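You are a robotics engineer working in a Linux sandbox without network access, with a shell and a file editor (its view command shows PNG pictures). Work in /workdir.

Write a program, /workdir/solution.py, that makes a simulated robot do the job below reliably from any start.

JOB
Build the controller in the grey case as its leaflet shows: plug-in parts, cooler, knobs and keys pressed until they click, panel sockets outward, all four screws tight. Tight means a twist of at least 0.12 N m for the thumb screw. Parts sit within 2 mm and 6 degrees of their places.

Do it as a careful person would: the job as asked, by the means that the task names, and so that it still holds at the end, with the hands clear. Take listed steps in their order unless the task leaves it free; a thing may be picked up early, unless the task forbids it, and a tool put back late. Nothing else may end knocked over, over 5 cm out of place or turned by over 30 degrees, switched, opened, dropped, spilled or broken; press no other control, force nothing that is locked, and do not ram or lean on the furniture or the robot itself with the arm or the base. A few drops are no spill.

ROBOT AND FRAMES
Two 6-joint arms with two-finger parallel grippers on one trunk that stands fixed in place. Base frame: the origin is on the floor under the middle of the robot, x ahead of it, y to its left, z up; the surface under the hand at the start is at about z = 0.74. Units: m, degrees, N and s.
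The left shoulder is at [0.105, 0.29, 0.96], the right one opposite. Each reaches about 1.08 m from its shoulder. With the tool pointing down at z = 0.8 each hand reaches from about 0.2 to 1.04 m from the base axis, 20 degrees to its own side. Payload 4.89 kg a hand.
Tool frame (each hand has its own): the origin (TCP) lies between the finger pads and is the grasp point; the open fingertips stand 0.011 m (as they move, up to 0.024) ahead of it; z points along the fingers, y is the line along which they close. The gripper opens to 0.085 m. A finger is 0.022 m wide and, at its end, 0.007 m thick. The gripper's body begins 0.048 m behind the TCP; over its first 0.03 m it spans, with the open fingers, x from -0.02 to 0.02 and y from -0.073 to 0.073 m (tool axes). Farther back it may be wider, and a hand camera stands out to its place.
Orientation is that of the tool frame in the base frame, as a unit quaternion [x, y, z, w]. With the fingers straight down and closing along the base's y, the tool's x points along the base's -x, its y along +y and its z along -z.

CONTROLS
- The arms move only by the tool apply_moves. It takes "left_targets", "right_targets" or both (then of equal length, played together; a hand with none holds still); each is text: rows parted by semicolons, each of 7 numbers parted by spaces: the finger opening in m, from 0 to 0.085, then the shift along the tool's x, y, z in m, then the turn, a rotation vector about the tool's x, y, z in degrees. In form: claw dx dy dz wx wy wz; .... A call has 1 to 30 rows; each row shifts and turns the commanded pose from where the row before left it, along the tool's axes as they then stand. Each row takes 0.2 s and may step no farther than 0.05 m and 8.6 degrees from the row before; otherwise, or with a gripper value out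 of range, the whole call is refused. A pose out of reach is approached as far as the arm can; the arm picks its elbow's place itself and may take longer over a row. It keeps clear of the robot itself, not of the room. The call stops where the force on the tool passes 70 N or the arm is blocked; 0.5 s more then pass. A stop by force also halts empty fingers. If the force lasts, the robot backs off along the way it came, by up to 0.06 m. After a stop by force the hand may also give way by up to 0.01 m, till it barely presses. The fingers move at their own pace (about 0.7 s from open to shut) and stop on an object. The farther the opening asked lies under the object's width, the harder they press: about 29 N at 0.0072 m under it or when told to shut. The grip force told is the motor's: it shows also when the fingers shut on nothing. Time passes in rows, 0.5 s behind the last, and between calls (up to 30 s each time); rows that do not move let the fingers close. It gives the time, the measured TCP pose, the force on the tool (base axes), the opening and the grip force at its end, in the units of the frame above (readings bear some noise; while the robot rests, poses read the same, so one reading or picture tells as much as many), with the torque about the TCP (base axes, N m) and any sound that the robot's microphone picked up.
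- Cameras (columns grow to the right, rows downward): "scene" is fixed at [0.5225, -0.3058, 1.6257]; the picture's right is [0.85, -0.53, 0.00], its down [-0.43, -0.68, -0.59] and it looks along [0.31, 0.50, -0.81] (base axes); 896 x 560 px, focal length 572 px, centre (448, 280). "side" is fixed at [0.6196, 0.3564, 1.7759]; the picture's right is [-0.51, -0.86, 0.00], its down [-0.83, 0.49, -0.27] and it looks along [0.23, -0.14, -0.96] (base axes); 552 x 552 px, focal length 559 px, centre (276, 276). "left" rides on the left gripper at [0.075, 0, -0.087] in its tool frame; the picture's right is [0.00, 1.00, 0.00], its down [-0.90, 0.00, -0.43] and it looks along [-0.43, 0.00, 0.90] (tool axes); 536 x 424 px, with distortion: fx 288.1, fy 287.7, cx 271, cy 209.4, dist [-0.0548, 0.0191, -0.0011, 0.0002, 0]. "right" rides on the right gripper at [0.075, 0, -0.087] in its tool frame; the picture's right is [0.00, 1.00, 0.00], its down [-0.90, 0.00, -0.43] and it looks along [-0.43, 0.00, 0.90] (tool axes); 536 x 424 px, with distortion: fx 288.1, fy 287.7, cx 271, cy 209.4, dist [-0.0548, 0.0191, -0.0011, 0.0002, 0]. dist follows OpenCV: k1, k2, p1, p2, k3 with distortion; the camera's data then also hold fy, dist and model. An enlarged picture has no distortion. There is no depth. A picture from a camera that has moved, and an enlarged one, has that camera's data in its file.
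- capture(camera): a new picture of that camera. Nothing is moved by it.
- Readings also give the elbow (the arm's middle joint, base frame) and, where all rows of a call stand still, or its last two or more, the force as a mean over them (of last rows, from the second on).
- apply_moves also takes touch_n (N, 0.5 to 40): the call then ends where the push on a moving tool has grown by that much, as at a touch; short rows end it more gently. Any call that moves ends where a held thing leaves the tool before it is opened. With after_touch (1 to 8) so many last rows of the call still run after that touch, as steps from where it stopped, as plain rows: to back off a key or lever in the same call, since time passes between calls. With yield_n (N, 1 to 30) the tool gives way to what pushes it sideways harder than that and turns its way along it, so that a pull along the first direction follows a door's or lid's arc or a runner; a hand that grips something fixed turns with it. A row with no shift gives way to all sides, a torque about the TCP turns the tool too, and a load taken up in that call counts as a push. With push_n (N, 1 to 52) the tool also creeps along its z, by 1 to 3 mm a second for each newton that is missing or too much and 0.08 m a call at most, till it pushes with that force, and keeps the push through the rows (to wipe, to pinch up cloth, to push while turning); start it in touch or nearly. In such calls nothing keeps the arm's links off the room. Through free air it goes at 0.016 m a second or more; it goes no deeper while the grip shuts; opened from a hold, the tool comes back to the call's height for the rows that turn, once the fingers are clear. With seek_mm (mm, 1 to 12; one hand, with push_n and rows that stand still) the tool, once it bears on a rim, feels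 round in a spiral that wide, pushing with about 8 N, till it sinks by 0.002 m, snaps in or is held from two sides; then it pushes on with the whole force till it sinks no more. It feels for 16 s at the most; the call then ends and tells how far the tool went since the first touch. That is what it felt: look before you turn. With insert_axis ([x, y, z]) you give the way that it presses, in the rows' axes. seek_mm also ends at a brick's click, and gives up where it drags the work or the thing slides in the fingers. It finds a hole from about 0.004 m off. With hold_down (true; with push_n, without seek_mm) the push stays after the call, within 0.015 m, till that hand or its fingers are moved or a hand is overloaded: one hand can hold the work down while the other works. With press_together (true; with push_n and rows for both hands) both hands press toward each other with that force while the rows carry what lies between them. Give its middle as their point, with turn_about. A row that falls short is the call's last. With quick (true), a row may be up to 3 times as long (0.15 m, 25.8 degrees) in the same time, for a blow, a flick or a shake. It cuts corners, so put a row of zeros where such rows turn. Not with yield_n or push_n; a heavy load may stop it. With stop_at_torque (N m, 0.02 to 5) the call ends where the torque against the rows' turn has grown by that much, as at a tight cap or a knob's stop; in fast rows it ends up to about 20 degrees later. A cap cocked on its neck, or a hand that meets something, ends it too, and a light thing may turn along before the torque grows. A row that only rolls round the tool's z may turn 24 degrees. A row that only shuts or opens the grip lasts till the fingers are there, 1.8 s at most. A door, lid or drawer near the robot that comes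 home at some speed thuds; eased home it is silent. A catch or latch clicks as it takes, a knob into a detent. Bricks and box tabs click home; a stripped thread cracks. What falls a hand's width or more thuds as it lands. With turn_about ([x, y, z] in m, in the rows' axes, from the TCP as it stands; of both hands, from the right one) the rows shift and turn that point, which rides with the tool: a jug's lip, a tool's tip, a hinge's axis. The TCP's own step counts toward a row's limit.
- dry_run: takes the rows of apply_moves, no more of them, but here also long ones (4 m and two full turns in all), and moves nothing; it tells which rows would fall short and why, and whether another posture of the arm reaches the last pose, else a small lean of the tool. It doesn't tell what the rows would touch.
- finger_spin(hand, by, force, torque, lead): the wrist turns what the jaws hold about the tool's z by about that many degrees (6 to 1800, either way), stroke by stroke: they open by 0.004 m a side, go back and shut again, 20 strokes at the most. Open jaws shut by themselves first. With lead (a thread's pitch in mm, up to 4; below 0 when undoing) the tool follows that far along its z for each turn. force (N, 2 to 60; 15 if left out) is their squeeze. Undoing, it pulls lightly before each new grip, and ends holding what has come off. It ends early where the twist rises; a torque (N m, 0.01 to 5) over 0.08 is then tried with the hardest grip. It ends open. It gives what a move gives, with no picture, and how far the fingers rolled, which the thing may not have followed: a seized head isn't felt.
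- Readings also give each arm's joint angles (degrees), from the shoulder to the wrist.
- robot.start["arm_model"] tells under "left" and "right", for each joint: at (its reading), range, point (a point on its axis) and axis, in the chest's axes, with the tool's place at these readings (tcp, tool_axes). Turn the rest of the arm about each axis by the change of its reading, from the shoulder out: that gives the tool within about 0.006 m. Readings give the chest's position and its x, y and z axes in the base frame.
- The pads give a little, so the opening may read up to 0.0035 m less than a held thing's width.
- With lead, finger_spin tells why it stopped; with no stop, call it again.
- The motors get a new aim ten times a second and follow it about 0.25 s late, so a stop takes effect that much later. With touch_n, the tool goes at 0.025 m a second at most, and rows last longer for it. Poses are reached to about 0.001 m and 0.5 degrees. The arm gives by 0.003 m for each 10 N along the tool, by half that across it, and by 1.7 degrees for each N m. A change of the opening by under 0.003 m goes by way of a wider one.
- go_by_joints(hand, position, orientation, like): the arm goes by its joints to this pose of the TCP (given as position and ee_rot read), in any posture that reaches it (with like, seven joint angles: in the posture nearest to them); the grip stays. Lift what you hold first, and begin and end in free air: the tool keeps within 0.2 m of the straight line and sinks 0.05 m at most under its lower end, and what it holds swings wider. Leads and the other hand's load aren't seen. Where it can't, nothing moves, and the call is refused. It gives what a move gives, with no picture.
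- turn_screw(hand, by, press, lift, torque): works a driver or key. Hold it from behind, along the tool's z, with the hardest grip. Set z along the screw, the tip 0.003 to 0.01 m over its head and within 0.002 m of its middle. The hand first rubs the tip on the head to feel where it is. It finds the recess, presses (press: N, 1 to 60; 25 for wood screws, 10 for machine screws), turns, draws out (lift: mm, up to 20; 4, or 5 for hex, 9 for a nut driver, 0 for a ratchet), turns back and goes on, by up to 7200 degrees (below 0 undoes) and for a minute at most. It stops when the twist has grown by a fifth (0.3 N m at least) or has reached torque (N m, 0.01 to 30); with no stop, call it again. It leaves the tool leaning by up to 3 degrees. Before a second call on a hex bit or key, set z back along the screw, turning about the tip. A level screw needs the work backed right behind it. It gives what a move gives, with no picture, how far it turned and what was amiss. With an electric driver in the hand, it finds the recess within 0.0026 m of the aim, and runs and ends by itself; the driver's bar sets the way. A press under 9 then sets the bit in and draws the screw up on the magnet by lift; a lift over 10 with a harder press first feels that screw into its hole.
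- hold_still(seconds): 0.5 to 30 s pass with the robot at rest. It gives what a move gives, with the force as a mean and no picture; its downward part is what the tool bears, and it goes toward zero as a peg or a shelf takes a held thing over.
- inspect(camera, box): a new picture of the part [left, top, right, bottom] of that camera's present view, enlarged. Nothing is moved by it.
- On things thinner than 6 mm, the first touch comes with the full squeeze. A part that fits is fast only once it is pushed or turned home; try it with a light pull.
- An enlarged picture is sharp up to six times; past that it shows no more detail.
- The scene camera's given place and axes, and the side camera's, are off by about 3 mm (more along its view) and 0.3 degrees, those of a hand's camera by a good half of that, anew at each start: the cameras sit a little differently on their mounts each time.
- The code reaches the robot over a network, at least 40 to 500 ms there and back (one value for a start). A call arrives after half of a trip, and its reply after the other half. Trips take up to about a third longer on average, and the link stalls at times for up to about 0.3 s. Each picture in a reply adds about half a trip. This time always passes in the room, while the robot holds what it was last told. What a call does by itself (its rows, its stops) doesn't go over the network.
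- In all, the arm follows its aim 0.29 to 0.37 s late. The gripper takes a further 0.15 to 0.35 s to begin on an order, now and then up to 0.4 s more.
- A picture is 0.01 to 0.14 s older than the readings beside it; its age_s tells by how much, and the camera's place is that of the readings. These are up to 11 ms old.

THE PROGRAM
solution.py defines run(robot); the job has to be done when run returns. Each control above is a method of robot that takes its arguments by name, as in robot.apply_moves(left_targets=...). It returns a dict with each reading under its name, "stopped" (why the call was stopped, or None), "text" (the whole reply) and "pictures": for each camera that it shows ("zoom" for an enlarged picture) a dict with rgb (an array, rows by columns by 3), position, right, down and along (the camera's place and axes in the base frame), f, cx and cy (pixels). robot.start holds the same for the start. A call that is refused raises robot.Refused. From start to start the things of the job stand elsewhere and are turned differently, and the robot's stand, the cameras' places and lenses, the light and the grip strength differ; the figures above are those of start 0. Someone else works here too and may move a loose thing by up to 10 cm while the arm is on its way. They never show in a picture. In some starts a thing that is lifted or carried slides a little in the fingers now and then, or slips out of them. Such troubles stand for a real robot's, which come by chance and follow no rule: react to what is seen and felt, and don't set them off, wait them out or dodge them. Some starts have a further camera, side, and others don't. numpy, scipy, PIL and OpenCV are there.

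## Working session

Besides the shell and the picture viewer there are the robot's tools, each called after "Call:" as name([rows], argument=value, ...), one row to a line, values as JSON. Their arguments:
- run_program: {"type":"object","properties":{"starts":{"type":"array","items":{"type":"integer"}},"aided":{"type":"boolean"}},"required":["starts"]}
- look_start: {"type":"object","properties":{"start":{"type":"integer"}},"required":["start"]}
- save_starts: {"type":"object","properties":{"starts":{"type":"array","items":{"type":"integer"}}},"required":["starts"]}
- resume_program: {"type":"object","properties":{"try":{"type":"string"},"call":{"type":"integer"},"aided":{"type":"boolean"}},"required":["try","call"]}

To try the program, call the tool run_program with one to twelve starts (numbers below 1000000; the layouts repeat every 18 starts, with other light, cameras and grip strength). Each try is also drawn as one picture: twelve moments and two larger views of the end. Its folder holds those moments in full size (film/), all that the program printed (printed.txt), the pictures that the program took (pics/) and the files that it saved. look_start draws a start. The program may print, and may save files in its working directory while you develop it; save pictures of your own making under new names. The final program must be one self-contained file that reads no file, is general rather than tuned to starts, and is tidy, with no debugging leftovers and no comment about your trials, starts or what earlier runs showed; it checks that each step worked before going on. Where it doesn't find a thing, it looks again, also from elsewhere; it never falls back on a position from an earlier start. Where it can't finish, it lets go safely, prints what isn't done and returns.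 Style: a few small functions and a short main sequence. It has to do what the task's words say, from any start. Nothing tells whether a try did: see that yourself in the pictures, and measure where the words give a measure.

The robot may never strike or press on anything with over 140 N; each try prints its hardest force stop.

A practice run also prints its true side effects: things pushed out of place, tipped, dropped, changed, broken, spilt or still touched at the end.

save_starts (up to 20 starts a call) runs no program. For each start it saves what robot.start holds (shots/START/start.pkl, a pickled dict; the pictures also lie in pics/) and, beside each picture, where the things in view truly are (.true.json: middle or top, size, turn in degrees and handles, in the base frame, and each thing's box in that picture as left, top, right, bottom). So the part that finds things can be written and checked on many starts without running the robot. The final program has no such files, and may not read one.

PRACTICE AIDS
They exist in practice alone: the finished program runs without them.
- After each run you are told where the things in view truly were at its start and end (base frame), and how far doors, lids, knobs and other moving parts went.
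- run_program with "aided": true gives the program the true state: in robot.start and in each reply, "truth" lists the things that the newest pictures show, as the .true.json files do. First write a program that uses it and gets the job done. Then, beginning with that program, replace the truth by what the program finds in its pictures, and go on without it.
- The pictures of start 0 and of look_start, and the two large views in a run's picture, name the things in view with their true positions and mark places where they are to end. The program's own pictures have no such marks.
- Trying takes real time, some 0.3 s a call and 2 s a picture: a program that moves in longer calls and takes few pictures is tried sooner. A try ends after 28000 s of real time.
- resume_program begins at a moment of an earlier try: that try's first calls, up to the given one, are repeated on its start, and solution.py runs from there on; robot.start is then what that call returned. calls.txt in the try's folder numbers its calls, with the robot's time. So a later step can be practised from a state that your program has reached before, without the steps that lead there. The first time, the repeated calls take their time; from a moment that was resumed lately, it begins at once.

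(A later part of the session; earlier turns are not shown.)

```bash
cd /workdir; cat > w/ev2 <<'E'
#!/bin/bash
# terse events
cd /workdir; W=400 w/ev "$@" | grep -v "\] down\|seek\|practice drop\|slide case\|== drag" | python3 -c "
import sys,re
out=[];nn=0
for l in sys.stdin:
    l=l.strip()
    if 'None None' in l: nn+=1; continue
    l=re.sub(r' \d+s\]',']',l); l=re.sub(r'(\d\d\d)\.\d*',r'\1',l); l=re.sub(r'[()\[\],\x27]','',l); l=re.sub(' +',' ',l)
    print((f'(none x{nn}) ' if nn else '')+l); nn=0
"
E
chmod +x w/ev2; for s in 64 65 66 67 68 69 70 71; do mkdir -p w/keep/028/$s; cp runs/028_start$s/{log.txt,calls.txt,*.pkl} w/keep/028/$s/; echo "#### $s"; w/ev2 028_start$s; done
```

```text
#### 64
0 PLAN relay black panel screw 2 red key
153 DROP relay 7 15
(none x2) 195 SIGHT relay 0.88 506 833 277 750 90 plug-in relay 1.4 90
197 plan 823 286 750 0.0 15 60 -0.87 839 276 769 1.0 -0.5
204 == put_down relay
205 TROUBLE the part has slipped out of the fingers
(none x2) 245 SIGHT relay 0.89 483 881 281 748 89 plug-in relay 0.4 90
247 plan 890 271 748 0.01 21 63 -0.97 647 513 769 1.0 -0.26
254 == put_down relay
280 SIGHT relay 0.93 404 645 512 754 1 plug-in relay 1.1 0
282 plan 645 512 768 1.0 21 679 -1.0 884 483 776 1.0 -1.0
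420 TROUBLE the fan does not sit right
438 SIGHT fan 0.78 486 679 90.69 766 95 case fan 0.5 85
440 plan 677 70.86 764 -0.08 40 60 -0.85 819 276 760 0.0 -0.5
446 TROUBLE the fingers did not get the part as they should
464 SIGHT fan 0.85 489 679 90.04 766 86 case fan 1.3 85
466 plan 680 109 767 0.07 40 39 -0.98 647 513 780 1.0 -0.26
479 TROUBLE the fingers met something by the fan
497 SIGHT fan 0.9 447 679 89.98 766 85 case fan 1.3 85
499 plan 680 109 767 0.08 40 46 -0.96 647 513 780 1.0 -0.34
506 TROUBLE the fingers met something by the fan
524 SIGHT fan 0.91 469 679 89.88 766 95 case fan 1.4 85
526 plan 679 70. 764 -0.08 40 36 -0.96 647 513 740 -1.0 -0.34
535 == put_down fan
561 SIGHT fan 0.85 504 644 512 759 90 case fan 0.8 0
563 plan 644 512 779 1.0 40 542 -1.0 943 390 783 1.0 -1.0
619 == slide panel pad
648 DROP black panel 1 8
667 SIGHT black panel 0.51 428 885 189 764 5 input panel 29.6 2
678 SIGHT black panel 0.44 638 887 182 771 2 input panel 24.3 2
689 SIGHT black panel 0.86 468 960 159 745 111 output panel 0.9 111
691 plan 981 159 740 -0.35 None
691 DEADEND the black panel lies where the fingers cannot get it
807 DROP screw 2 9 10
(none x2) 847 SIGHT screw 2 0.81 363 621 142 799 89 thumb screw 1.1 90
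849 plan 621 132 800 0.02 15 57 -0.83 745 256 807 1.0 -0.57
861 == put_down screw 2
885 SIGHT screw 2 0.78 249 745 255 797 4 thumb screw 1.7 0
887 plan 745 256 807 1.0 16 698 -1.0 834 212 765 1.0 -1.0
928 TROUBLE the fingers did not get the part as they should
(none x2) 968 SIGHT red key 0.88 274 876 411 759 2 key cap 0.7 0
970 plan 876 412 765 1.0 15 688 -1.0 832 380 766 1.0 -1.0
982 DROP red key 5 12
(none x1) 1011 SIGHT red key 0.51 166 831 407 753 27 key cap 12.1 0
(none x1) 1033 SIGHT red key 0.91 380 781 308 747 90 key cap 0.6 90
1035 plan 786 304 747 0.0 14 54 -0.99 647 147 809 1.0 -0.17
1050 == put_down red key
1085 SIGHT red key 0.89 333 646 146 800 2 key cap 0.9 0
1087 plan 646 146 807 1.0 15 685 -1.0 832 380 766 1.0 -1.0
1122 == slide panel pad
1131 real 2440
#### 65
0 PLAN relay black panel screw 2 red key
147 DROP relay 17 18
165 SIGHT relay 0.81 421 678 261 773 30 plug-in relay 1.5 31
167 plan 679 268 785 0.87 15 61 -1.0 836 219 769 1.0 -0.87
176 == put_down relay
201 SIGHT relay 0.89 402 837 218 755 0 plug-in relay 0.8 0
203 plan 837 218 769 1.0 21 645 -1.0 859 447 777 1.0 -1.0
348 == slide panel pad
377 DROP black panel 6 8
395 SIGHT black panel 0.93 350 777 197 744 90 output panel 1.4 90
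397 plan 798 198 747 0.01 None
399 == slide panel pad
423 SIGHT black panel 0.88 381 778 197 744 91 output panel 1.4 90
425 plan 799 197 746 -0.02 42 45 -0.99 None
434 TROUBLE the fingers did not get the part as they should
453 SIGHT black panel 0.96 353 766 197 744 90 output panel 1.5 90
455 plan 787 197 746 -0.01 None
455 drag 766 197 772 34.52 -20.2 -0. 
474 SIGHT black panel 0.91 410 801 177 743 90 output panel 1.7 90
476 plan 780 177 746 0.01 42 64 -1.0 None
485 == hand_over black panel
504 SIGHT black panel 0.75 846 753 68.49 961 180 output panel 2.0 180
516 SIGHT black panel 0.83 828 749 72.1 959 11 output panel 1.2 12
547 TROUBLE the black panel does not go into its place
574 TROUBLE the black panel does not sit right
592 SIGHT black panel 0.91 392 773 198 744 90 output panel 1.5 90
594 plan 752 198 746 0.0 42 33 -0.94 None
602 == hand_over black panel
621 SIGHT black panel 0.77 846 752 69.15 960 180 output panel 1.5 180
633 SIGHT black panel 0.79 822 748 72.69 957 13 output panel 1.6 13
694 == slide panel pad
782 DROP screw 2 7 10
(none x29) 1109 DEADEND the screw 2 is nowhere to be seen
1130 DROP red key 8 10
1148 SIGHT red key 0.92 340 614 156 798 180 key cap 1.7 180
1150 plan 614 156 792 -1.0 14 49 -0.87 638 528 747 0.0 -0.5
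1157 == put_down red key
1185 SIGHT red key 0.92 355 632 527 747 87 key cap 0.9 86
1187 plan 638 527 748 0.06 14 62 -0.89 636 184 810 1.0 -0.5
1194 == put_down red key
1219 SIGHT red key 0.85 332 635 183 801 1 key cap 1.1 0
1221 plan 635 183 807 1.0 15 687 -1.0 848 331 766 1.0 -1.0
1243 == slide panel pad
1252 real 2741
#### 66
0 PLAN board fan blue panel screw 4
45 DROP board 3 9
(none x2) 85 SIGHT board 0.92 2260 673 337 790 17 main board 3.7 17
87 plan 673 330 770 0.96 30 692 -0.96 674 378 756 1.0 -1.0
288 DROP fan 3 12
(none x2) 328 SIGHT fan 0.92 446 867 280 760 180 case fan 0.7 0
330 plan 867 280 780 1.0 40 593 -1.0 920 340 783 1.0 -1.0
394 == slide panel pad
456 TROUBLE the part has slipped out of the fingers
474 SIGHT blue panel 0.91 1015 884 154 763 3 input panel 1.5 2
476 plan 886 154 784 1.0 2 618 -1.0 887 154 785 1.0 -1.0
488 DROP blue panel 5 10
506 SIGHT blue panel 0.48 1201 634 174 767 101 controller case 49.0 0
517 SIGHT blue panel 0.49 482 892 156 750 22 thumb screw 78.4 0
528 SIGHT blue panel 0.91 399 725 162 788 91 input panel 0.8 90
530 plan 746 161 790 -0.01 42 64 -1.0 None
540 == hand_over blue panel
558 SIGHT blue panel 0.8 1096 753 70.49 963 180 input panel 0.7 180
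570 SIGHT blue panel 0.83 1070 749 73.69 958 12 input panel 0.5 12
674 DROP screw 4 9 10
(none x2) 714 SIGHT screw 4 0.8 367 599 336 747 89 plug-in relay 139 0
716 plan 602 326 748 0.02 15 57 -0.83 742 260 807 1.0 -0.57
726 == put_down screw 4
751 SIGHT screw 4 0.83 249 742 259 797 3 power brick 55.4 0
753 plan 742 259 807 1.0 16 691 -1.0 836 141 765 1.0 -1.0
783 == slide panel pad
792 real 1743
#### 67
0 PLAN battery blue panel screw 1 left knob
75 DROP battery 6 11
93 SIGHT battery 0.45 338 714 173 766 1 controller case 38.1 0
104 SIGHT battery 0.44 341 681 191 774 25 main board 3.3 0
115 SIGHT battery 0.5 358 911 405 769 41 power brick 33.4 0
126 SIGHT battery 0.91 476 762 396 747 90 backup battery 0.9 90
128 plan 777 398 747 0.01 31 65 -1.0 849 250 747 0.0 -1.0
135 == put_down battery
171 SIGHT battery 0.9 454 836 256 747 89 backup battery 0.7 90
173 plan 849 249 747 0.01 29 60 -0.91 743 369 770 1.0 -0.42
181 TROUBLE the fingers did not get the part as they should
(none x1) 211 SIGHT battery 0.55 264 909 409 761 7 power brick 27.1 0
222 SIGHT battery 0.9 450 793 172 747 90 backup battery 0.8 90
224 plan 806 164 747 0.01 29 61 -0.87 836 258 770 1.0 -0.5
235 == put_down battery
262 SIGHT battery 0.8 406 836 256 755 1 backup battery 0.7 0
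264 plan 836 256 770 1.0 29 612 -1.0 914 389 778 1.0 -1.0
477 == slide panel pad
559 DROP blue panel 6 10
577 SIGHT blue panel 0.56 396 647 191 781 73 main board 35.1 0
588 SIGHT blue panel 0.58 408 646 196 784 84 main board 36.4 0
599 SIGHT blue panel 0.42 496 891 160 750 18 thumb screw 77.5 0
610 SIGHT blue panel 0.53 407 646 199 783 98 main board 36.2 0
621 SIGHT blue panel 0.5 355 652 195 774 133 main board 29.3 0
(none x1) 634 plan 666 193 789 0.11 42 64 -0.99 None
644 TROUBLE the fingers did not get the part as they should
662 SIGHT blue panel 0.55 379 647 191 782 94 main board 35.8 0
673 SIGHT blue panel 0.42 486 891 160 750 19 thumb screw 77.7 0
684 SIGHT blue panel 0.61 457 647 194 785 87 main board 36.6 0
695 SIGHT blue panel 0.58 350 648 197 782 86 main board 35.4 0
(none x1) 708 plan 668 195 786 0.07 42 64 -1.0 None
715 TROUBLE the fingers did not get the part as they should
733 SIGHT blue panel 0.6 406 652 191 781 98 main board 31.0 0
744 SIGHT blue panel 0.41 504 891 160 750 19 thumb screw 77.6 0
755 SIGHT blue panel 0.59 437 651 192 785 93 main board 32.4 0
766 SIGHT blue panel 0.65 412 651 191 782 85 main board 31.7 0
768 plan 672 188 786 0.09 42 64 -1.0 None
776 TROUBLE the fingers did not get the part as they should
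794 SIGHT blue panel 0.64 397 660 197 780 78 main board 28.9 0
805 SIGHT blue panel 0.88 420 701 192 784 90 input panel 1.0 90
807 plan 722 189 786 0.0 42 64 -1.0 None
816 == hand_over blue panel
834 SIGHT blue panel 0.76 1090 752 69.86 964 179 input panel 1.4 179
846 SIGHT blue panel 0.81 1062 749 73.82 961 12 input panel 1.3 12
941 DROP screw 1 5 6
(none x2) 981 SIGHT screw 1 0.79 386 750 350 750 178 thumb screw 1.0 180
983 plan 751 349 739 -1.0 15 59 -0.97 646 351 747 0.0 -0.26
993 == put_down screw 1
1044 SIGHT screw 1 0.71 327 638 349 747 88 thumb screw 1.0 90
1046 plan 649 349 747 0.03 15 63 -1.0 629 100 807 1.0 -0.0
1055 == put_down screw 1
1081 SIGHT screw 1 0.76 251 628 99.93 797 3 thumb screw 1.3 0
1083 plan 628 100 808 1.0 16 687 -1.0 834 247 765 1.0 -1.0
1134 DROP left knob 7 9
1152 SIGHT left knob 0.93 341 670 233 800 1 plug-in relay 37.6 4
1154 plan 670 233 809 1.0 21 691 -1.0 837 109 770 1.0 -1.0
1180 == slide panel pad
1190 real 2804
#### 68
0 PLAN battery blue panel screw 1 left knob
83 DROP battery 10 11
101 SIGHT battery 0.86 424 691 134 762 66 backup battery 0.6 66
103 plan 678 130 769 0.4 29 64 -0.99 839 282 770 1.0 -0.5
110 TROUBLE the fingers met something by the battery
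128 SIGHT battery 0.89 425 691 134 762 66 backup battery 0.5 66
130 plan 678 130 769 0.4 29 64 -0.99 635 525 770 1.0 -0.5
134 TROUBLE the fingers met something by the battery
152 SIGHT battery 0.85 427 691 134 763 66 backup battery 0.5 66
154 plan 678 130 769 0.41 29 63 -0.99 635 525 770 1.0 -0.5
160 TROUBLE the fingers met something by the battery
178 SIGHT battery 0.89 428 691 134 763 66 backup battery 0.3 66
180 plan 678 130 769 0.4 29 63 -0.99 635 525 770 1.0 -0.5
191 == put_down battery
225 SIGHT battery 0.86 361 632 524 755 1 backup battery 0.5 0
227 plan 633 524 770 1.0 29 677 -1.0 866 388 777 1.0 -1.0
397 TROUBLE the part has slipped out of the fingers
415 SIGHT fan 0.41 266 685 98.84 771 7 backup battery 46.9 2
(none x1) 437 SIGHT fan 0.84 504 810 250 759 90 case fan 1.1 0
439 plan 810 250 779 1.0 40 611 -1.0 920 388 782 1.0 -1.0
487 TROUBLE the fingers did not get the part as they should
(none x2) 527 SIGHT cooler 0.86 1253 905 455 763 0 processor cooler 0.9 0
529 plan 905 455 774 1.0 22 684 -1.0 809 474 774 1.0 -1.0
565 == slide panel pad
639 DROP blue panel 6 10
657 SIGHT blue panel 0.4 268 625 187 757 133 controller case 60.0 0
(none x2) 690 SIGHT blue panel 0.76 1395 694 191 793 159 input panel 3.6 20
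692 plan 689 187 773 -0.93 2 59 -0.93 None
704 == hand_over blue panel
722 SIGHT blue panel 0.81 1104 753 70.78 966 178 input panel 1.2 179
734 SIGHT blue panel 0.87 1062 751 73.29 954 12 input panel 0.9 12
824 DROP screw 1 2 6
(none x2) 864 SIGHT screw 1 0.75 344 888 345 747 90 thumb screw 1.3 90
866 plan 885 354 747 -0.0 15 56 -1.0 826 -30. 747 0.0 -1.0
874 == put_down screw 1
903 SIGHT screw 1 0.75 359 835 -30.82 747 90 thumb screw 1.3 90
905 plan 825 -30.86 747 0.0 15 63 -1.0 625 96. 807 1.0 -0.0
912 == put_down screw 1
1020 SIGHT screw 1 0.81 249 624 91.09 797 3 thumb screw 0.9 0
1022 plan 624 91.56 807 1.0 16 692 -1.0 834 243 765 1.0 -1.0
1074 DROP left knob 2 9
(none x2) 1114 SIGHT left knob 0.87 290 778 134 749 87 output panel 59.5 0
1116 plan 770 131 749 0.05 19 61 -0.88 832 -37. 749 0.0 -0.91
1123 == put_down left knob
1149 SIGHT left knob 0.85 417 836 -30.8 749 88 case fan 197 0
1151 plan 832 -38.18 749 0.04 19 63 -0.89 646 238 813 1.0 -0.5
1159 == put_down left knob
1195 SIGHT left knob 0.91 422 646 237 802 0 plug-in relay 45.5 2
1197 plan 646 237 811 1.0 21 688 -1.0 835 105 770 1.0 -1.0
1222 == slide panel pad
1231 real 2539
#### 69
0 PLAN blue card cooler cover green key
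248 DROP blue card 4 13
(none x2) 288 SIGHT blue card 0.89 615 847 239 744 90 radio card 1.7 90
290 plan 857 229 744 0.0 27 62 -1.0 None
300 == hand_over blue card
318 SIGHT blue card 0.84 573 708 26.8 958 0 radio card 1.1 0
404 DROP cooler 4 12
(none x2) 444 SIGHT cooler 0.9 1398 747 330 751 0 processor cooler 1.0 0
446 plan 747 330 762 1.0 22 694 -1.0 813 459 775 1.0 -1.0
470 == slide panel pad
589 DROP cover 4 9
(none x1) 618 SIGHT cover 0.43 1403 689 14.26 775 20 controller cover 36.9 20
629 SIGHT cover 0.97 1660 689 48.97 788 20 controller cover 1.4 20
631 plan 689 51.01 782 0.94 40 638 -0.94 702 -45. 758 1.0 -1.0
682 DROP green key 10 11
700 SIGHT green key 0.89 332 647 194 801 1 key cap 1.3 0
702 plan 647 194 807 1.0 15 690 -1.0 835 411 766 1.0 -1.0
729 == slide panel pad
738 real 1377
#### 70
0 PLAN power brick blue panel screw 3 right knob
112 DROP power brick 5 9
(none x2) 152 SIGHT power brick 0.77 557 765 331 749 90 power brick 1.0 90
154 plan 774 323 749 -0.0 25 64 -1.0 833 102 749 0.0 -1.0
162 == put_down power brick
192 SIGHT power brick 0.88 530 831 90.31 749 90 power brick 1.3 90
194 plan 832 102 749 -0.0 32 60 -0.87 836 291 764 1.0 -0.5
204 == put_down power brick
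229 SIGHT power brick 0.92 462 834 292 752 1 power brick 1.9 0
231 plan 834 292 764 1.0 32 611 -1.0 862 447 771 1.0 -1.0
420 == slide panel pad
502 DROP blue panel 4 10
520 SIGHT blue panel 0.41 303 630 194 761 50 controller case 52.7 0
531 SIGHT blue panel 0.48 480 890 158 749 22 thumb screw 76.6 0
542 SIGHT blue panel 0.58 349 736 205 780 65 output panel 22.9 0
553 SIGHT blue panel 0.49 438 730 202 789 101 input card 31.2 0
(none x3) 597 SIGHT blue panel 0.49 1114 1011 246 739 18 thumb screw 177 0
608 SIGHT blue panel 0.51 1136 1009 262 743 16 thumb screw 175 0
610 plan 1001 262 763 0.96 None
610 DEADEND the blue panel lies where the fingers cannot get it
667 DROP screw 3 5 6
685 SIGHT screw 3 0.76 292 770 115 749 89 input panel 68.6 90
696 SIGHT screw 3 0.69 315 769 110 751 164 backup battery 70.7 1
698 plan 769 112 741 -0.96 15 50 -0.91 642 357 747 0.0 -0.26
707 == put_down screw 3
740 SIGHT screw 3 0.75 355 644 358 747 88 plug-in relay 104 1
742 plan 642 347 747 0.03 15 63 -1.0 620 113 807 1.0 -0.0
752 == put_down screw 3
899 SIGHT screw 3 0.84 251 620 112 796 2 case fan 67.9 0
901 plan 620 112 807 1.0 16 686 -1.0 834 178 764 1.0 -1.0
949 DROP right knob 3 9
(none x2) 989 SIGHT right knob 0.96 377 786 62.89 747 179 backup battery 116 1
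991 plan 786 63. 739 -1.0 19 50 -0.91 638 357 749 0.0 -0.42
1001 == put_down right knob
1028 SIGHT right knob 0.92 391 627 356 749 86 plug-in relay 109 1
1030 plan 636 356 749 0.06 19 51 -0.87 645 260 813 1.0 -0.09
1040 == put_down right knob
1271 SIGHT right knob 0.89 377 657 246 800 91 plug-in relay 39.9 1
1273 plan 664 241 800 -0.01 19 63 -0.96 645 260 813 1.0 -0.26
1281 == put_down right knob
1332 SIGHT right knob 0.92 423 644 259 802 1 plug-in relay 46.7 1
1334 plan 644 259 810 1.0 21 685 -1.0 834 71. 769 1.0 -1.0
1355 == slide panel pad
1364 real 2957
#### 71
0 PLAN relay black panel screw 2 red key
155 DROP relay 11 14
173 SIGHT relay 0.82 438 696 218 763 90 plug-in relay 1.1 90
175 plan 698 203 763 -0.01 29 63 -1.0 822 270 750 0.0 -1.0
183 == put_down relay
208 SIGHT relay 0.9 457 836 267 750 90 plug-in relay 1.5 90
210 plan 822 267 750 0.0 15 60 -0.94 638 333 769 1.0 -0.34
219 == put_down relay
319 SIGHT relay 0.95 410 638 331 754 1 plug-in relay 1.0 0
321 plan 639 331 769 1.0 21 635 -1.0 893 470 776 1.0 -1.0
474 == slide panel pad
499 DROP black panel 6 8
517 SIGHT black panel 0.87 405 783 169 743 90 output panel 1.2 90
519 plan 762 170 746 -0.01 None
521 == slide panel pad
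545 SIGHT black panel 0.87 404 783 169 743 90 output panel 1.4 90
547 plan 804 169 745 -0.01 None
547 drag 783 169 771 10.31 17.14 0. 
566 SIGHT black panel 0.9 435 794 185 743 90 output panel 1.5 90
568 plan 815 185 745 -0.01 42 64 -1.0 None
577 == hand_over black panel
595 SIGHT black panel 0.81 864 755 66.54 952 1 output panel 1.6 1
644 == slide panel pad
738 DROP screw 2 6 10
756 SIGHT screw 2 0.77 317 625 81.02 802 179 thumb screw 1.0 180
758 plan 625 80.8 792 -1.0 15 49 -0.88 629 328 747 0.0 -0.5
768 == put_down screw 2
793 SIGHT screw 2 0.68 365 636 335 747 90 thumb screw 1.3 90
795 plan 627 330 747 0.01 15 63 -1.0 624 80. 808 1.0 -0.0
804 == put_down screw 2
834 SIGHT screw 2 0.79 248 622 79.47 797 3 thumb screw 1.7 0
836 plan 622 79.9 808 1.0 16 694 -1.0 837 212 765 1.0 -1.0
876 DROP red key 10 11
894 SIGHT red key 0.92 340 660 148 798 179 key cap 1.6 180
896 plan 660 148 792 -1.0 14 40 -0.87 633 327 747 0.0 -0.5
907 TROUBLE the fingers did not get the part as they should
925 SIGHT red key 0.95 318 665 153 798 180 key cap 1.1 180
927 plan 665 153 792 -1.0 14 27 -0.9 644 330 747 0.0 -0.42
931 TROUBLE the fingers met something by the red key
949 SIGHT red key 0.95 313 665 153 798 180 key cap 0.9 180
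951 plan 665 153 792 -1.0 14 27 -0.91 633 327 747 0.0 -0.42
958 TROUBLE the fingers met something by the red key
976 SIGHT red key 0.91 300 665 153 798 179 key cap 0.9 180
978 plan 666 153 792 -1.0 14 44 -0.94 635 516 747 0.0 -0.34
985 == put_down red key
1010 SIGHT red key 0.94 366 634 522 747 87 key cap 1.5 86
1012 plan 634 516 747 0.05 14 62 -0.89 647 154 810 1.0 -0.5
1022 == put_down red key
1065 SIGHT red key 0.89 333 646 153 800 1 key cap 1.2 0
1067 plan 646 153 807 1.0 15 699 -1.0 826 374 766 1.0 -1.0
1092 == slide panel pad
1102 real 2481
```

```bash
cd /workdir && python3 -c "
import cv2,numpy as np
a=[cv2.imread('runs/028_start'+f) for f in ('67/loc0610.jpg','70/loc0542.jpg','70/loc0553.jpg','64/loc0689.jpg','65/loc0453.jpg')]
im=np.vstack(a); cv2.imwrite('w/a.png',cv2.resize(im,None,fx=.66,fy=.66))"
```

```text
(no output)
```

View /workdir/w/a.png

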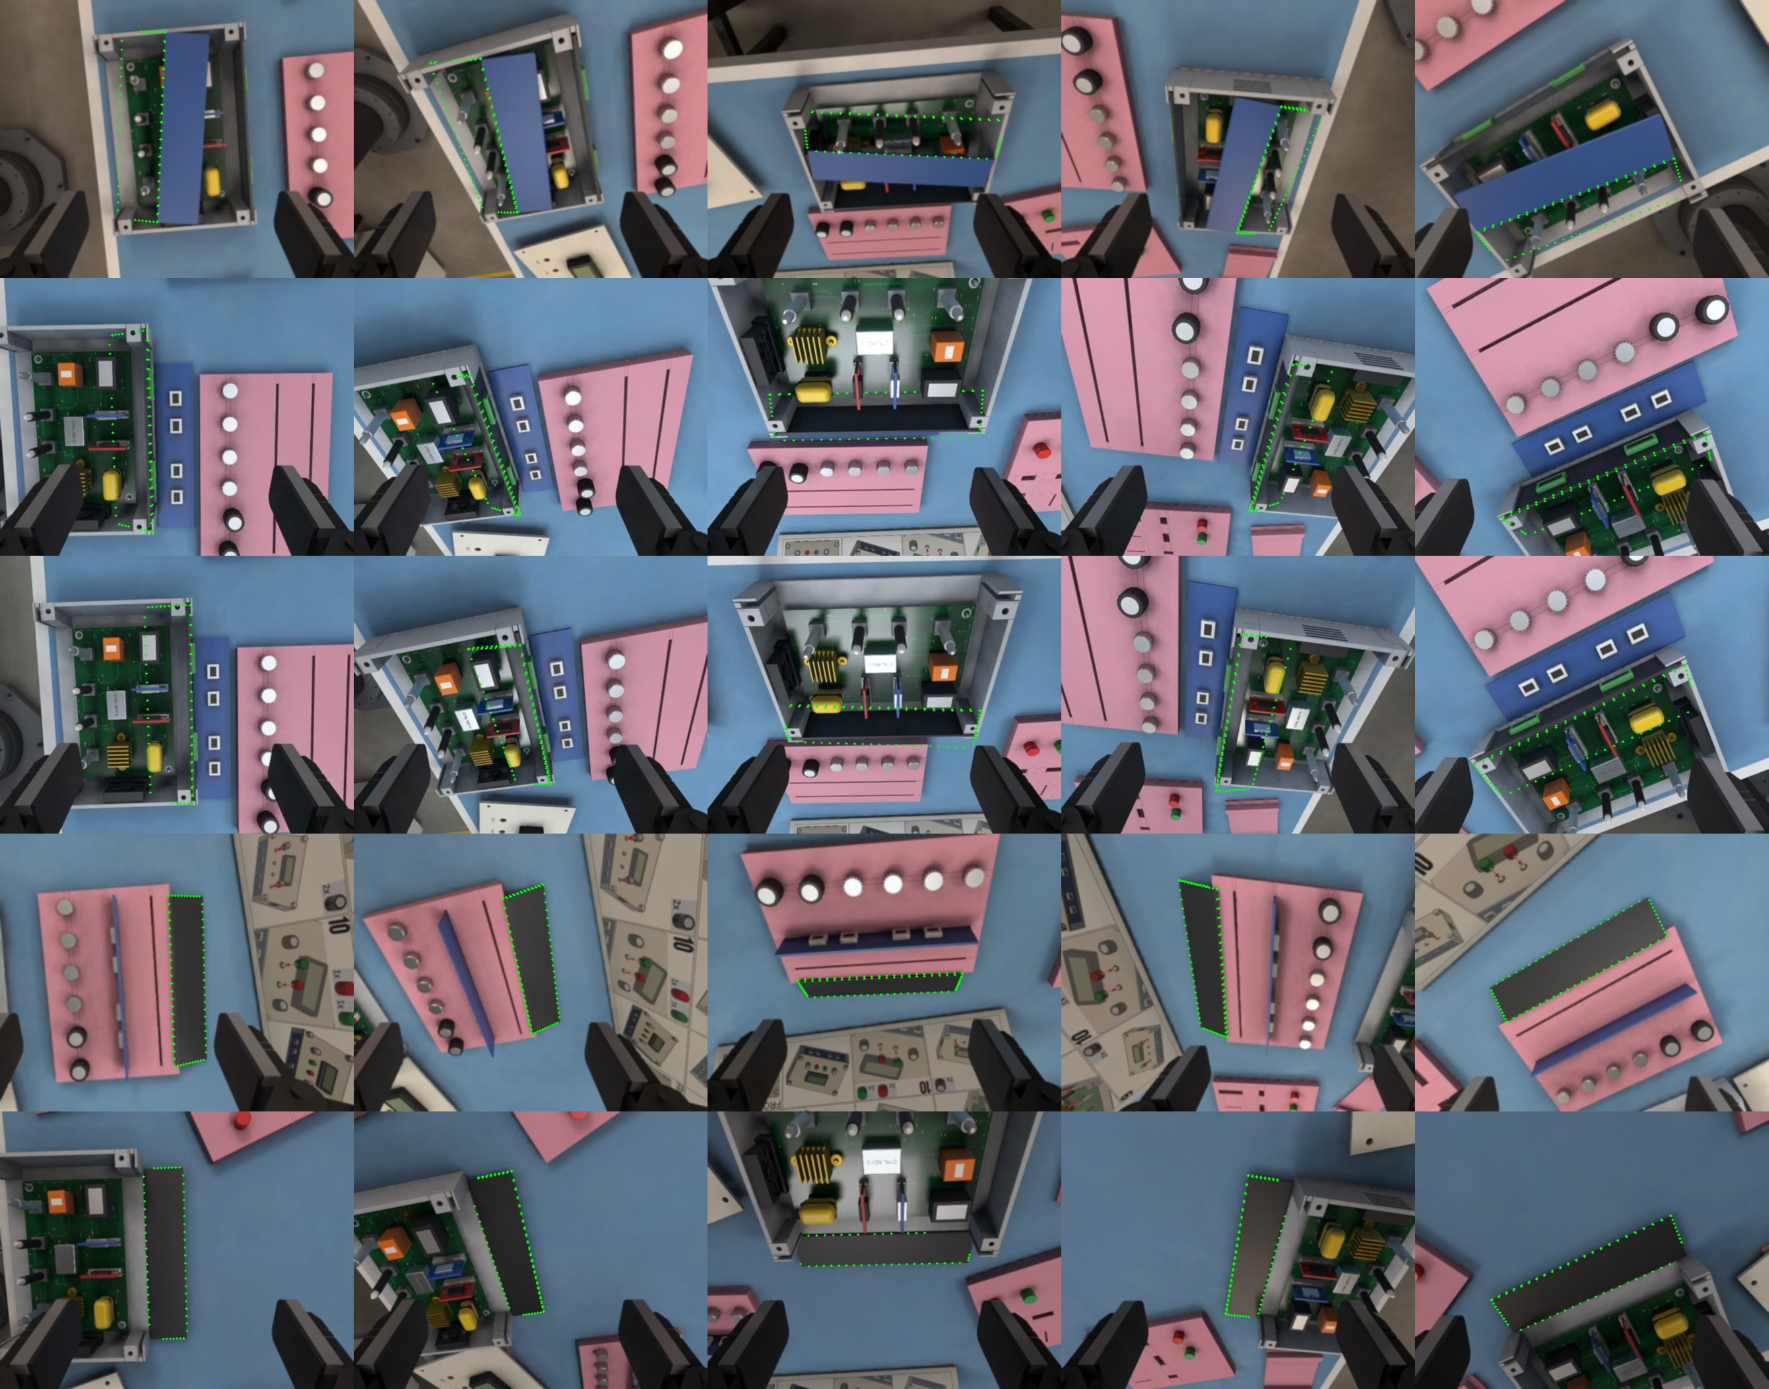

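```bash
cd /workdir && ls && wc -l s/*.py && cat mk.sh && cat s/a_base.py s/b_shape.py
```

```text
mk.sh
pics
runs
s
shots
solution.py
start0
w
  199 s/a_base.py
  122 s/b_shape.py
  157 s/c_model.py
  105 s/d_see.py
  196 s/e_find.py
  179 s/f_bench.py
  146 s/fa_plan.py
  408 s/g_act.py
   35 s/h_run.py
 1547 total
#!/bin/bash
export LC_ALL=C
cd /workdir; cat s/*.py w/harness.py "$@" > solution.py; python3 -c "import ast;ast.parse(open('solution.py').read())"
"""Builds the controller in the grey case as its leaflet shows.

Lengths are in mm, angles in degrees, poses are 4 x 4 matrices. Each thing has its own frame:
x to the right, y to the back, z up. The left hand builds; the right one helps to slide things.
"""
import itertools
from collections import namedtuple
from dataclasses import dataclass, field
from functools import lru_cache

import cv2
import numpy as np
from numpy.linalg import inv, norm
from scipy.optimize import least_squares
from scipy.spatial.transform import Rotation

TABLE, TABLE_EDGE, LEAFLET = 740, 578, 1020
SHOULDER = np.array([60, 420, 960])
DOWN = np.diag([-1.0, 1, -1, 1])


class Trouble(Exception):
    """A step did not work, but may be tried again."""


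class DeadEnd(Exception):
    """The job cannot go on."""


# ---------------------------------------------------------------- poses

def frame(x=0, y=0, z=0, yaw=0, pitch=0, roll=0):
    pose = np.eye(4)
    pose[:3, :3] = Rotation.from_euler('ZYX', [yaw, pitch, roll], degrees=True).as_matrix()
    pose[:3, 3] = x, y, z
    return pose


def twist(step):
    """The pose of a shift and a rotation vector."""
    pose = np.eye(4)
    pose[:3, :3] = Rotation.from_rotvec(step[3:], degrees=True).as_matrix()
    pose[:3, 3] = step[:3]
    return pose


def between(a, b):
    """The shift and the rotation vector from pose a to pose b, in a's axes."""
    step = inv(a) @ b
    return np.r_[step[:3, 3], Rotation.from_matrix(step[:3, :3]).as_rotvec(degrees=True)]


def carried(pose, points):
    return np.asarray(points, float) @ pose[:3, :3].T + pose[:3, 3]


def heading(pose):
    return np.degrees(np.arctan2(pose[1, 0], pose[0, 0]))


def raised(pose, by):
    return frame(z=by) @ pose


def tool(x, y, z, yaw=0, lean=0):
    """A tool pose with the fingers down; they point along the heading yaw by the lean."""
    return frame(x, y, z, yaw, -lean) @ DOWN


def path(stations, step):
    """The poses, one a row, along straight lines from the first station through the others."""
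    poses = []
    for start, goal in zip(stations, stations[1:]):
        way = between(start, goal)
        n = int(np.ceil(max(norm(way[:3]) / step, norm(way[3:]) / min(8, step / 2), 0.01)))
        poses += [start @ twist(way * i / n) for i in range(1, n + 1)]
    return poses


def tip(gap):
    """How far the fingertips stand ahead of the TCP."""
    return np.interp(gap, [0, 20, 40, 60, 85], [24.6, 24.7, 23.1, 19.6, 11.7])


# ---------------------------------------------------------------- arms

Posture = namedtuple('Posture', 'short roll heading forearm bend')


def posture(pose):
    """For a pose of the left tool: how far the arm is short of it, the wrist's roll, the arm's heading,
    the forearm's end, and the sine of the wrist's bend."""
    wrist = carried(pose, (0, 0, -242)) - SHOULDER
    turn = np.arctan2(wrist[1], wrist[0]) + np.arcsin(134 / norm(wrist[:2]))
    across = np.array([-np.sin(turn), np.cos(turn), 0])
    bend = norm(np.cross(pose[:3, 2], across))
    link = np.cross(pose[:3, 2], across) / bend
    roll = np.arctan2(-link @ pose[:3, 1], -link @ pose[:3, 0])
    end = wrist + 134 * across - 100 * link
    return Posture(norm(end) - 812, np.degrees(roll), np.degrees(turn), SHOULDER + end, bend)


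def within_reach(pose):
    """The pose, drawn toward the shoulder as far as it must be."""
    way = pose[:2, 3] - SHOULDER[:2]
    return frame(*-1.1 * max(posture(pose).short, 0) * way / norm(way)) @ pose


class Hand:
    """One arm: its commanded pose (aim), its measured pose (at), its fingers and the width they hold."""

    def __init__(self, robot, side):
        self.robot, self.side, self.clicks, self.held = robot, side, 0, 0
        self.read(robot.start)
        self.aim, self.opening = self.at, min(self.gap, 85)

    def read(self, reply):
        self.at = frame(*np.multiply(reply[self.side + '_position'], 1000))
        self.at[:3, :3] = Rotation.from_quat(reply[self.side + '_ee_rot']).as_matrix()
        self.force = np.array(reply[self.side + '_ft_force'])
        self.gap = reply[self.side + '_finger_gap'] * 1000
        self.stopped, self.text = reply.get('stopped'), reply.get('text', '')
        self.clicks += 'snap' in self.text.partition('heard')[2] or 'click' in self.text.partition('heard')[2]

    @property
    def pose(self):
        return self.at

    def rows(self, poses):
        steps = [between(a, b) for a, b in zip([self.aim, *poses], poses)]
        return '; '.join(' '.join(f'{v:.6f}' for v in [self.opening / 1000, *s[:3] / 1000, *s[3:]]) for s in steps)

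    def move(self, *goals, opening=None, step=40, rest=0, **options):
        """Goes through the goals; tells whether it got to the end."""
        self.opening = self.opening if opening is None else opening
        poses = path([self.aim, *(goals or [self.aim])], step)
        return play({self: poses + poses[-1:] * rest}, **options)

    def grip(self, opening):
        self.held = 0
        self.move(opening=opening)

    def take(self, width):
        """Shuts the fingers on a thing of this width."""
        opening = self.opening
        self.grip(0)
        if self.gap < 1 or abs(self.gap - width) > 3.5:
            self.grip(opening)
            raise Trouble('the fingers did not get the part as they should')
        self.held = self.gap

    def settle(self, goal, within=0.45):
        """Each move lands a little off, so it bobs up and down till it stands right over the goal."""
        for i in range(14):
            self.move(raised(goal, 0.7 * (-1) ** i))
            if i:
                self.aim = self.aim @ twist(between(self.aim, self.at) * 0.35)
            if norm((goal - self.at)[:2, 3]) < within:
                return

    def feel(self, goal, step=1.5, force=4):
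        """Goes slowly to the goal or till it touches; gives how far it stays short."""
        self.move(goal, step=step, rest=1, touch_n=force)
        return norm((goal - self.aim)[:3, 3])

    def push(self, force, goal, **options):
        """Creeps along the fingers with this force till it gets no farther, then eases off.

        Gives how far it stays short of the goal.
        """
        for _ in range(5):
            before, clicks = self.at, self.clicks
            self.move(rest=9, push_n=force, **options)
            if options or self.clicks > clicks or between(before, self.at)[2] < 0.5 or between(goal, self.at)[2] > 2:
                break
        for _ in range(3):
            if self.force @ self.at[:3, 2] < -3:
                self.move(rest=7, push_n=1)
        self.aim = self.at
        return between(self.at, goal)[2]


def play(paths, **options):
    """Plays one path for each hand, together."""
    n = max(map(len, paths.values()))
    paths = {hand: poses + poses[-1:] * (n - len(poses)) for hand, poses in paths.items()}
    for i in range(0, n, 30):
        rows = {hand.side + '_targets': hand.rows(poses[i:i + 30]) for hand, poses in paths.items()}
        reply = next(iter(paths)).robot.apply_moves(**rows, **options)
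        cut_short = reply['stopped'] or 'out of reach' in reply['text']
        for hand, poses in paths.items():
            hand.read(reply)
            hand.aim = hand.at if cut_short else poses[:i + 30][-1]
            if hand.held and (hand.gap < 0.6 * hand.held or 'left the tool' in reply['text']):
                hand.held = 0
                raise Trouble('the part has slipped out of the fingers')
        if cut_short:
            return False
    return True


# ---------------------------------------------------------------- shapes

@dataclass(eq=False)
class Shape:
    """Samples on a thing's edges, and boxes (images of the unit cube) that fill it.

    A sample is a point, the edge's direction there, +1 or -1 where the left of it is known to be the brighter
    or the darker side, and the radius of a round side whose axis it lies on.
    """
    edges: np.ndarray = field(default_factory=lambda: np.zeros((0, 8)))
    boxes: np.ndarray = field(default_factory=lambda: np.zeros((0, 4, 4)))

    def __add__(self, other):
        return Shape(np.r_[self.edges, other.edges], np.r_[self.boxes, other.boxes])

    def at(self, pose):
        edges = np.c_[carried(pose, self.edges[:, :3]), self.edges[:, 3:6] @ pose[:3, :3].T, self.edges[:, 6:]]
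        return Shape(edges, pose @ self.boxes)

    def grown(self, margin):
        sides = norm(self.boxes[:, :3, :3], axis=1)
        return Shape(self.edges, self.boxes * np.c_[1 + 2 * margin / sides, np.ones(len(sides))][:, None])

    def facing(self, eye):
        """The samples, those of round sides moved out to the outline that the eye sees."""
        out, edges = np.cross(self.edges[:, 3:6], self.edges[:, :3] - eye), self.edges.copy()
        edges[:, :3] += out / norm(out, axis=1)[:, None] * edges[:, 7:]
        return edges

    def hides(self, points, eye):
        back = inv(self.boxes)
        ray = (eye - points) / norm(eye - points, axis=1)[:, None]
        start = back[:, :3, :3] @ points.T + back[:, :3, 3:]
        way = back[:, :3, :3] @ ray.T + 1e-12
        a, b = (-0.5 - start) / way, (0.5 - start) / way
        return (np.maximum(a, b).min(1) > np.maximum(np.minimum(a, b).max(1), 0) + 0.6).any(0)

    def skin(self, step):
        """Points all over the boxes' faces."""
        points = []
        for box in self.boxes:
            x, y, z = (np.linspace(-0.5, 0.5, int(side / step) + 2) for side in norm(box[:3, :3], axis=0))
            for face in (x[[0, -1]], y, z), (x, y[[0, -1]], z), (x, y, z[[0, -1]]):
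                points.append(carried(box, np.stack(np.meshgrid(*face), -1).reshape(-1, 3)))
        return np.concatenate(points)

    def bounds(self):
        """The middle and the radius."""
        points = self.skin(20)
        return (points.min(0) + points.max(0)) / 2, norm(np.ptp(points, axis=0)) / 2


def join(shapes):
    return sum(shapes, Shape())


def line(a, b, bright=0, radius=0):
    a, b = np.array(a, float), np.array(b, float)
    n = int(np.sqrt(norm(b - a)) * 1.5) + 1
    along = (np.arange(n)[:, None] + 1) / (n + 1)
    return Shape(np.c_[a + (b - a) * along, np.tile([*(b - a) / norm(b - a), bright, radius], (n, 1))])


def corners(x, y, z, width, depth):
    return [(x + i * width / 2, y + j * depth / 2, z) for i, j in ((-1, -1), (1, -1), (1, 1), (-1, 1))]


def rim(x, y, z, width, depth, bright=0):
    c = corners(x, y, z, width, depth)
    return join(line(c[i - 1], c[i], bright) for i in range(4))


def circle(x, y, z, radius, bright=0):
    n = int(8 + 2.5 * radius)
    c, s = np.cos(np.arange(n) * 2 * np.pi / n), np.sin(np.arange(n) * 2 * np.pi / n)
    return Shape(np.c_[x + radius * c, y + radius * s, np.full(n, z), -s, c, np.tile([0, bright, 0], (n, 1))])


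def solid(x, y, width, depth, bottom, top, yaw=0):
    return Shape(boxes=(frame(x, y, (bottom + top) / 2, yaw) @ np.diag([width, depth, top - bottom, 1]))[None])


def block(x, y, width, depth, bottom, top):
    posts = join(line(c, (*c[:2], top)) for c in corners(x, y, bottom, width, depth))
    return rim(x, y, top, width, depth) + rim(x, y, bottom, width, depth) + posts + solid(x, y, width, depth, bottom, top)


def pillow(width, depth, bottom, top, radius):
    """A block with round edges."""
    edges = block(0, 0, width - 2 * radius, depth - 2 * radius, bottom + radius, top - radius).edges
    cores = join(solid(0, 0, width - 2 * a, depth - 2 * b, bottom + c, top - c) for a, b, c in radius - radius * np.eye(3))
    return Shape(np.concatenate([edges + np.eye(8)[7] * side * radius for side in (1, -1)]), cores.boxes)


def drum(x, y, radius, bottom, top, bulge=0):
    return (circle(x, y, top, radius) + circle(x, y, bottom, radius) +
            join(line((x, y, bottom), (x, y, top), 0, side * (radius + bulge)) for side in (1, -1)) +
            join(solid(x, y, 1.96 * radius, 0.5 * radius, bottom, top, yaw) for yaw in range(0, 180, 30)))


def gripper(gap):
    end = tip(gap)
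    fingers = join(solid(0, side * (gap / 2 + 3.7), 23, 8, end - 40, end + 0.5) +
                   solid(0, side * (gap / 2 + 8), 24, 14, end - 45, end - 5) +
                   solid(0, side * (gap / 2 + 38), 38, 74, -140, end - 42) for side in (1, -1))
    return fingers + solid(0, 0, 40, 150, -140, -40)


@lru_cache(None)
def gripper_skin(width, opening):
    """Points on the closing gripper in three lots, each with the room it needs beside and below it."""
    end, stroke = tip(width), (opening - width) / 2

    def fingers(thickness, front, back):
        return join(solid(0, side * (width + stroke + thickness) / 2, 22, stroke + thickness, end - back, end - front)
                    for side in (1, -1))

    body = (solid(0, 0, 40, opening + 68, end - 55, end - 40) + solid(0, 0, 40, 146, -80, end - 55) +
            solid(0, 0, 80, 100, -280, -80) + solid(75, 0, 74, 50, -125, -64))
    return (fingers(6.5, 0, 6.5).skin(3.5), 1, 0.2), (fingers(12.5, 6.5, 40).skin(4), 1, 0.2), (body.skin(13), 7, 2)
```

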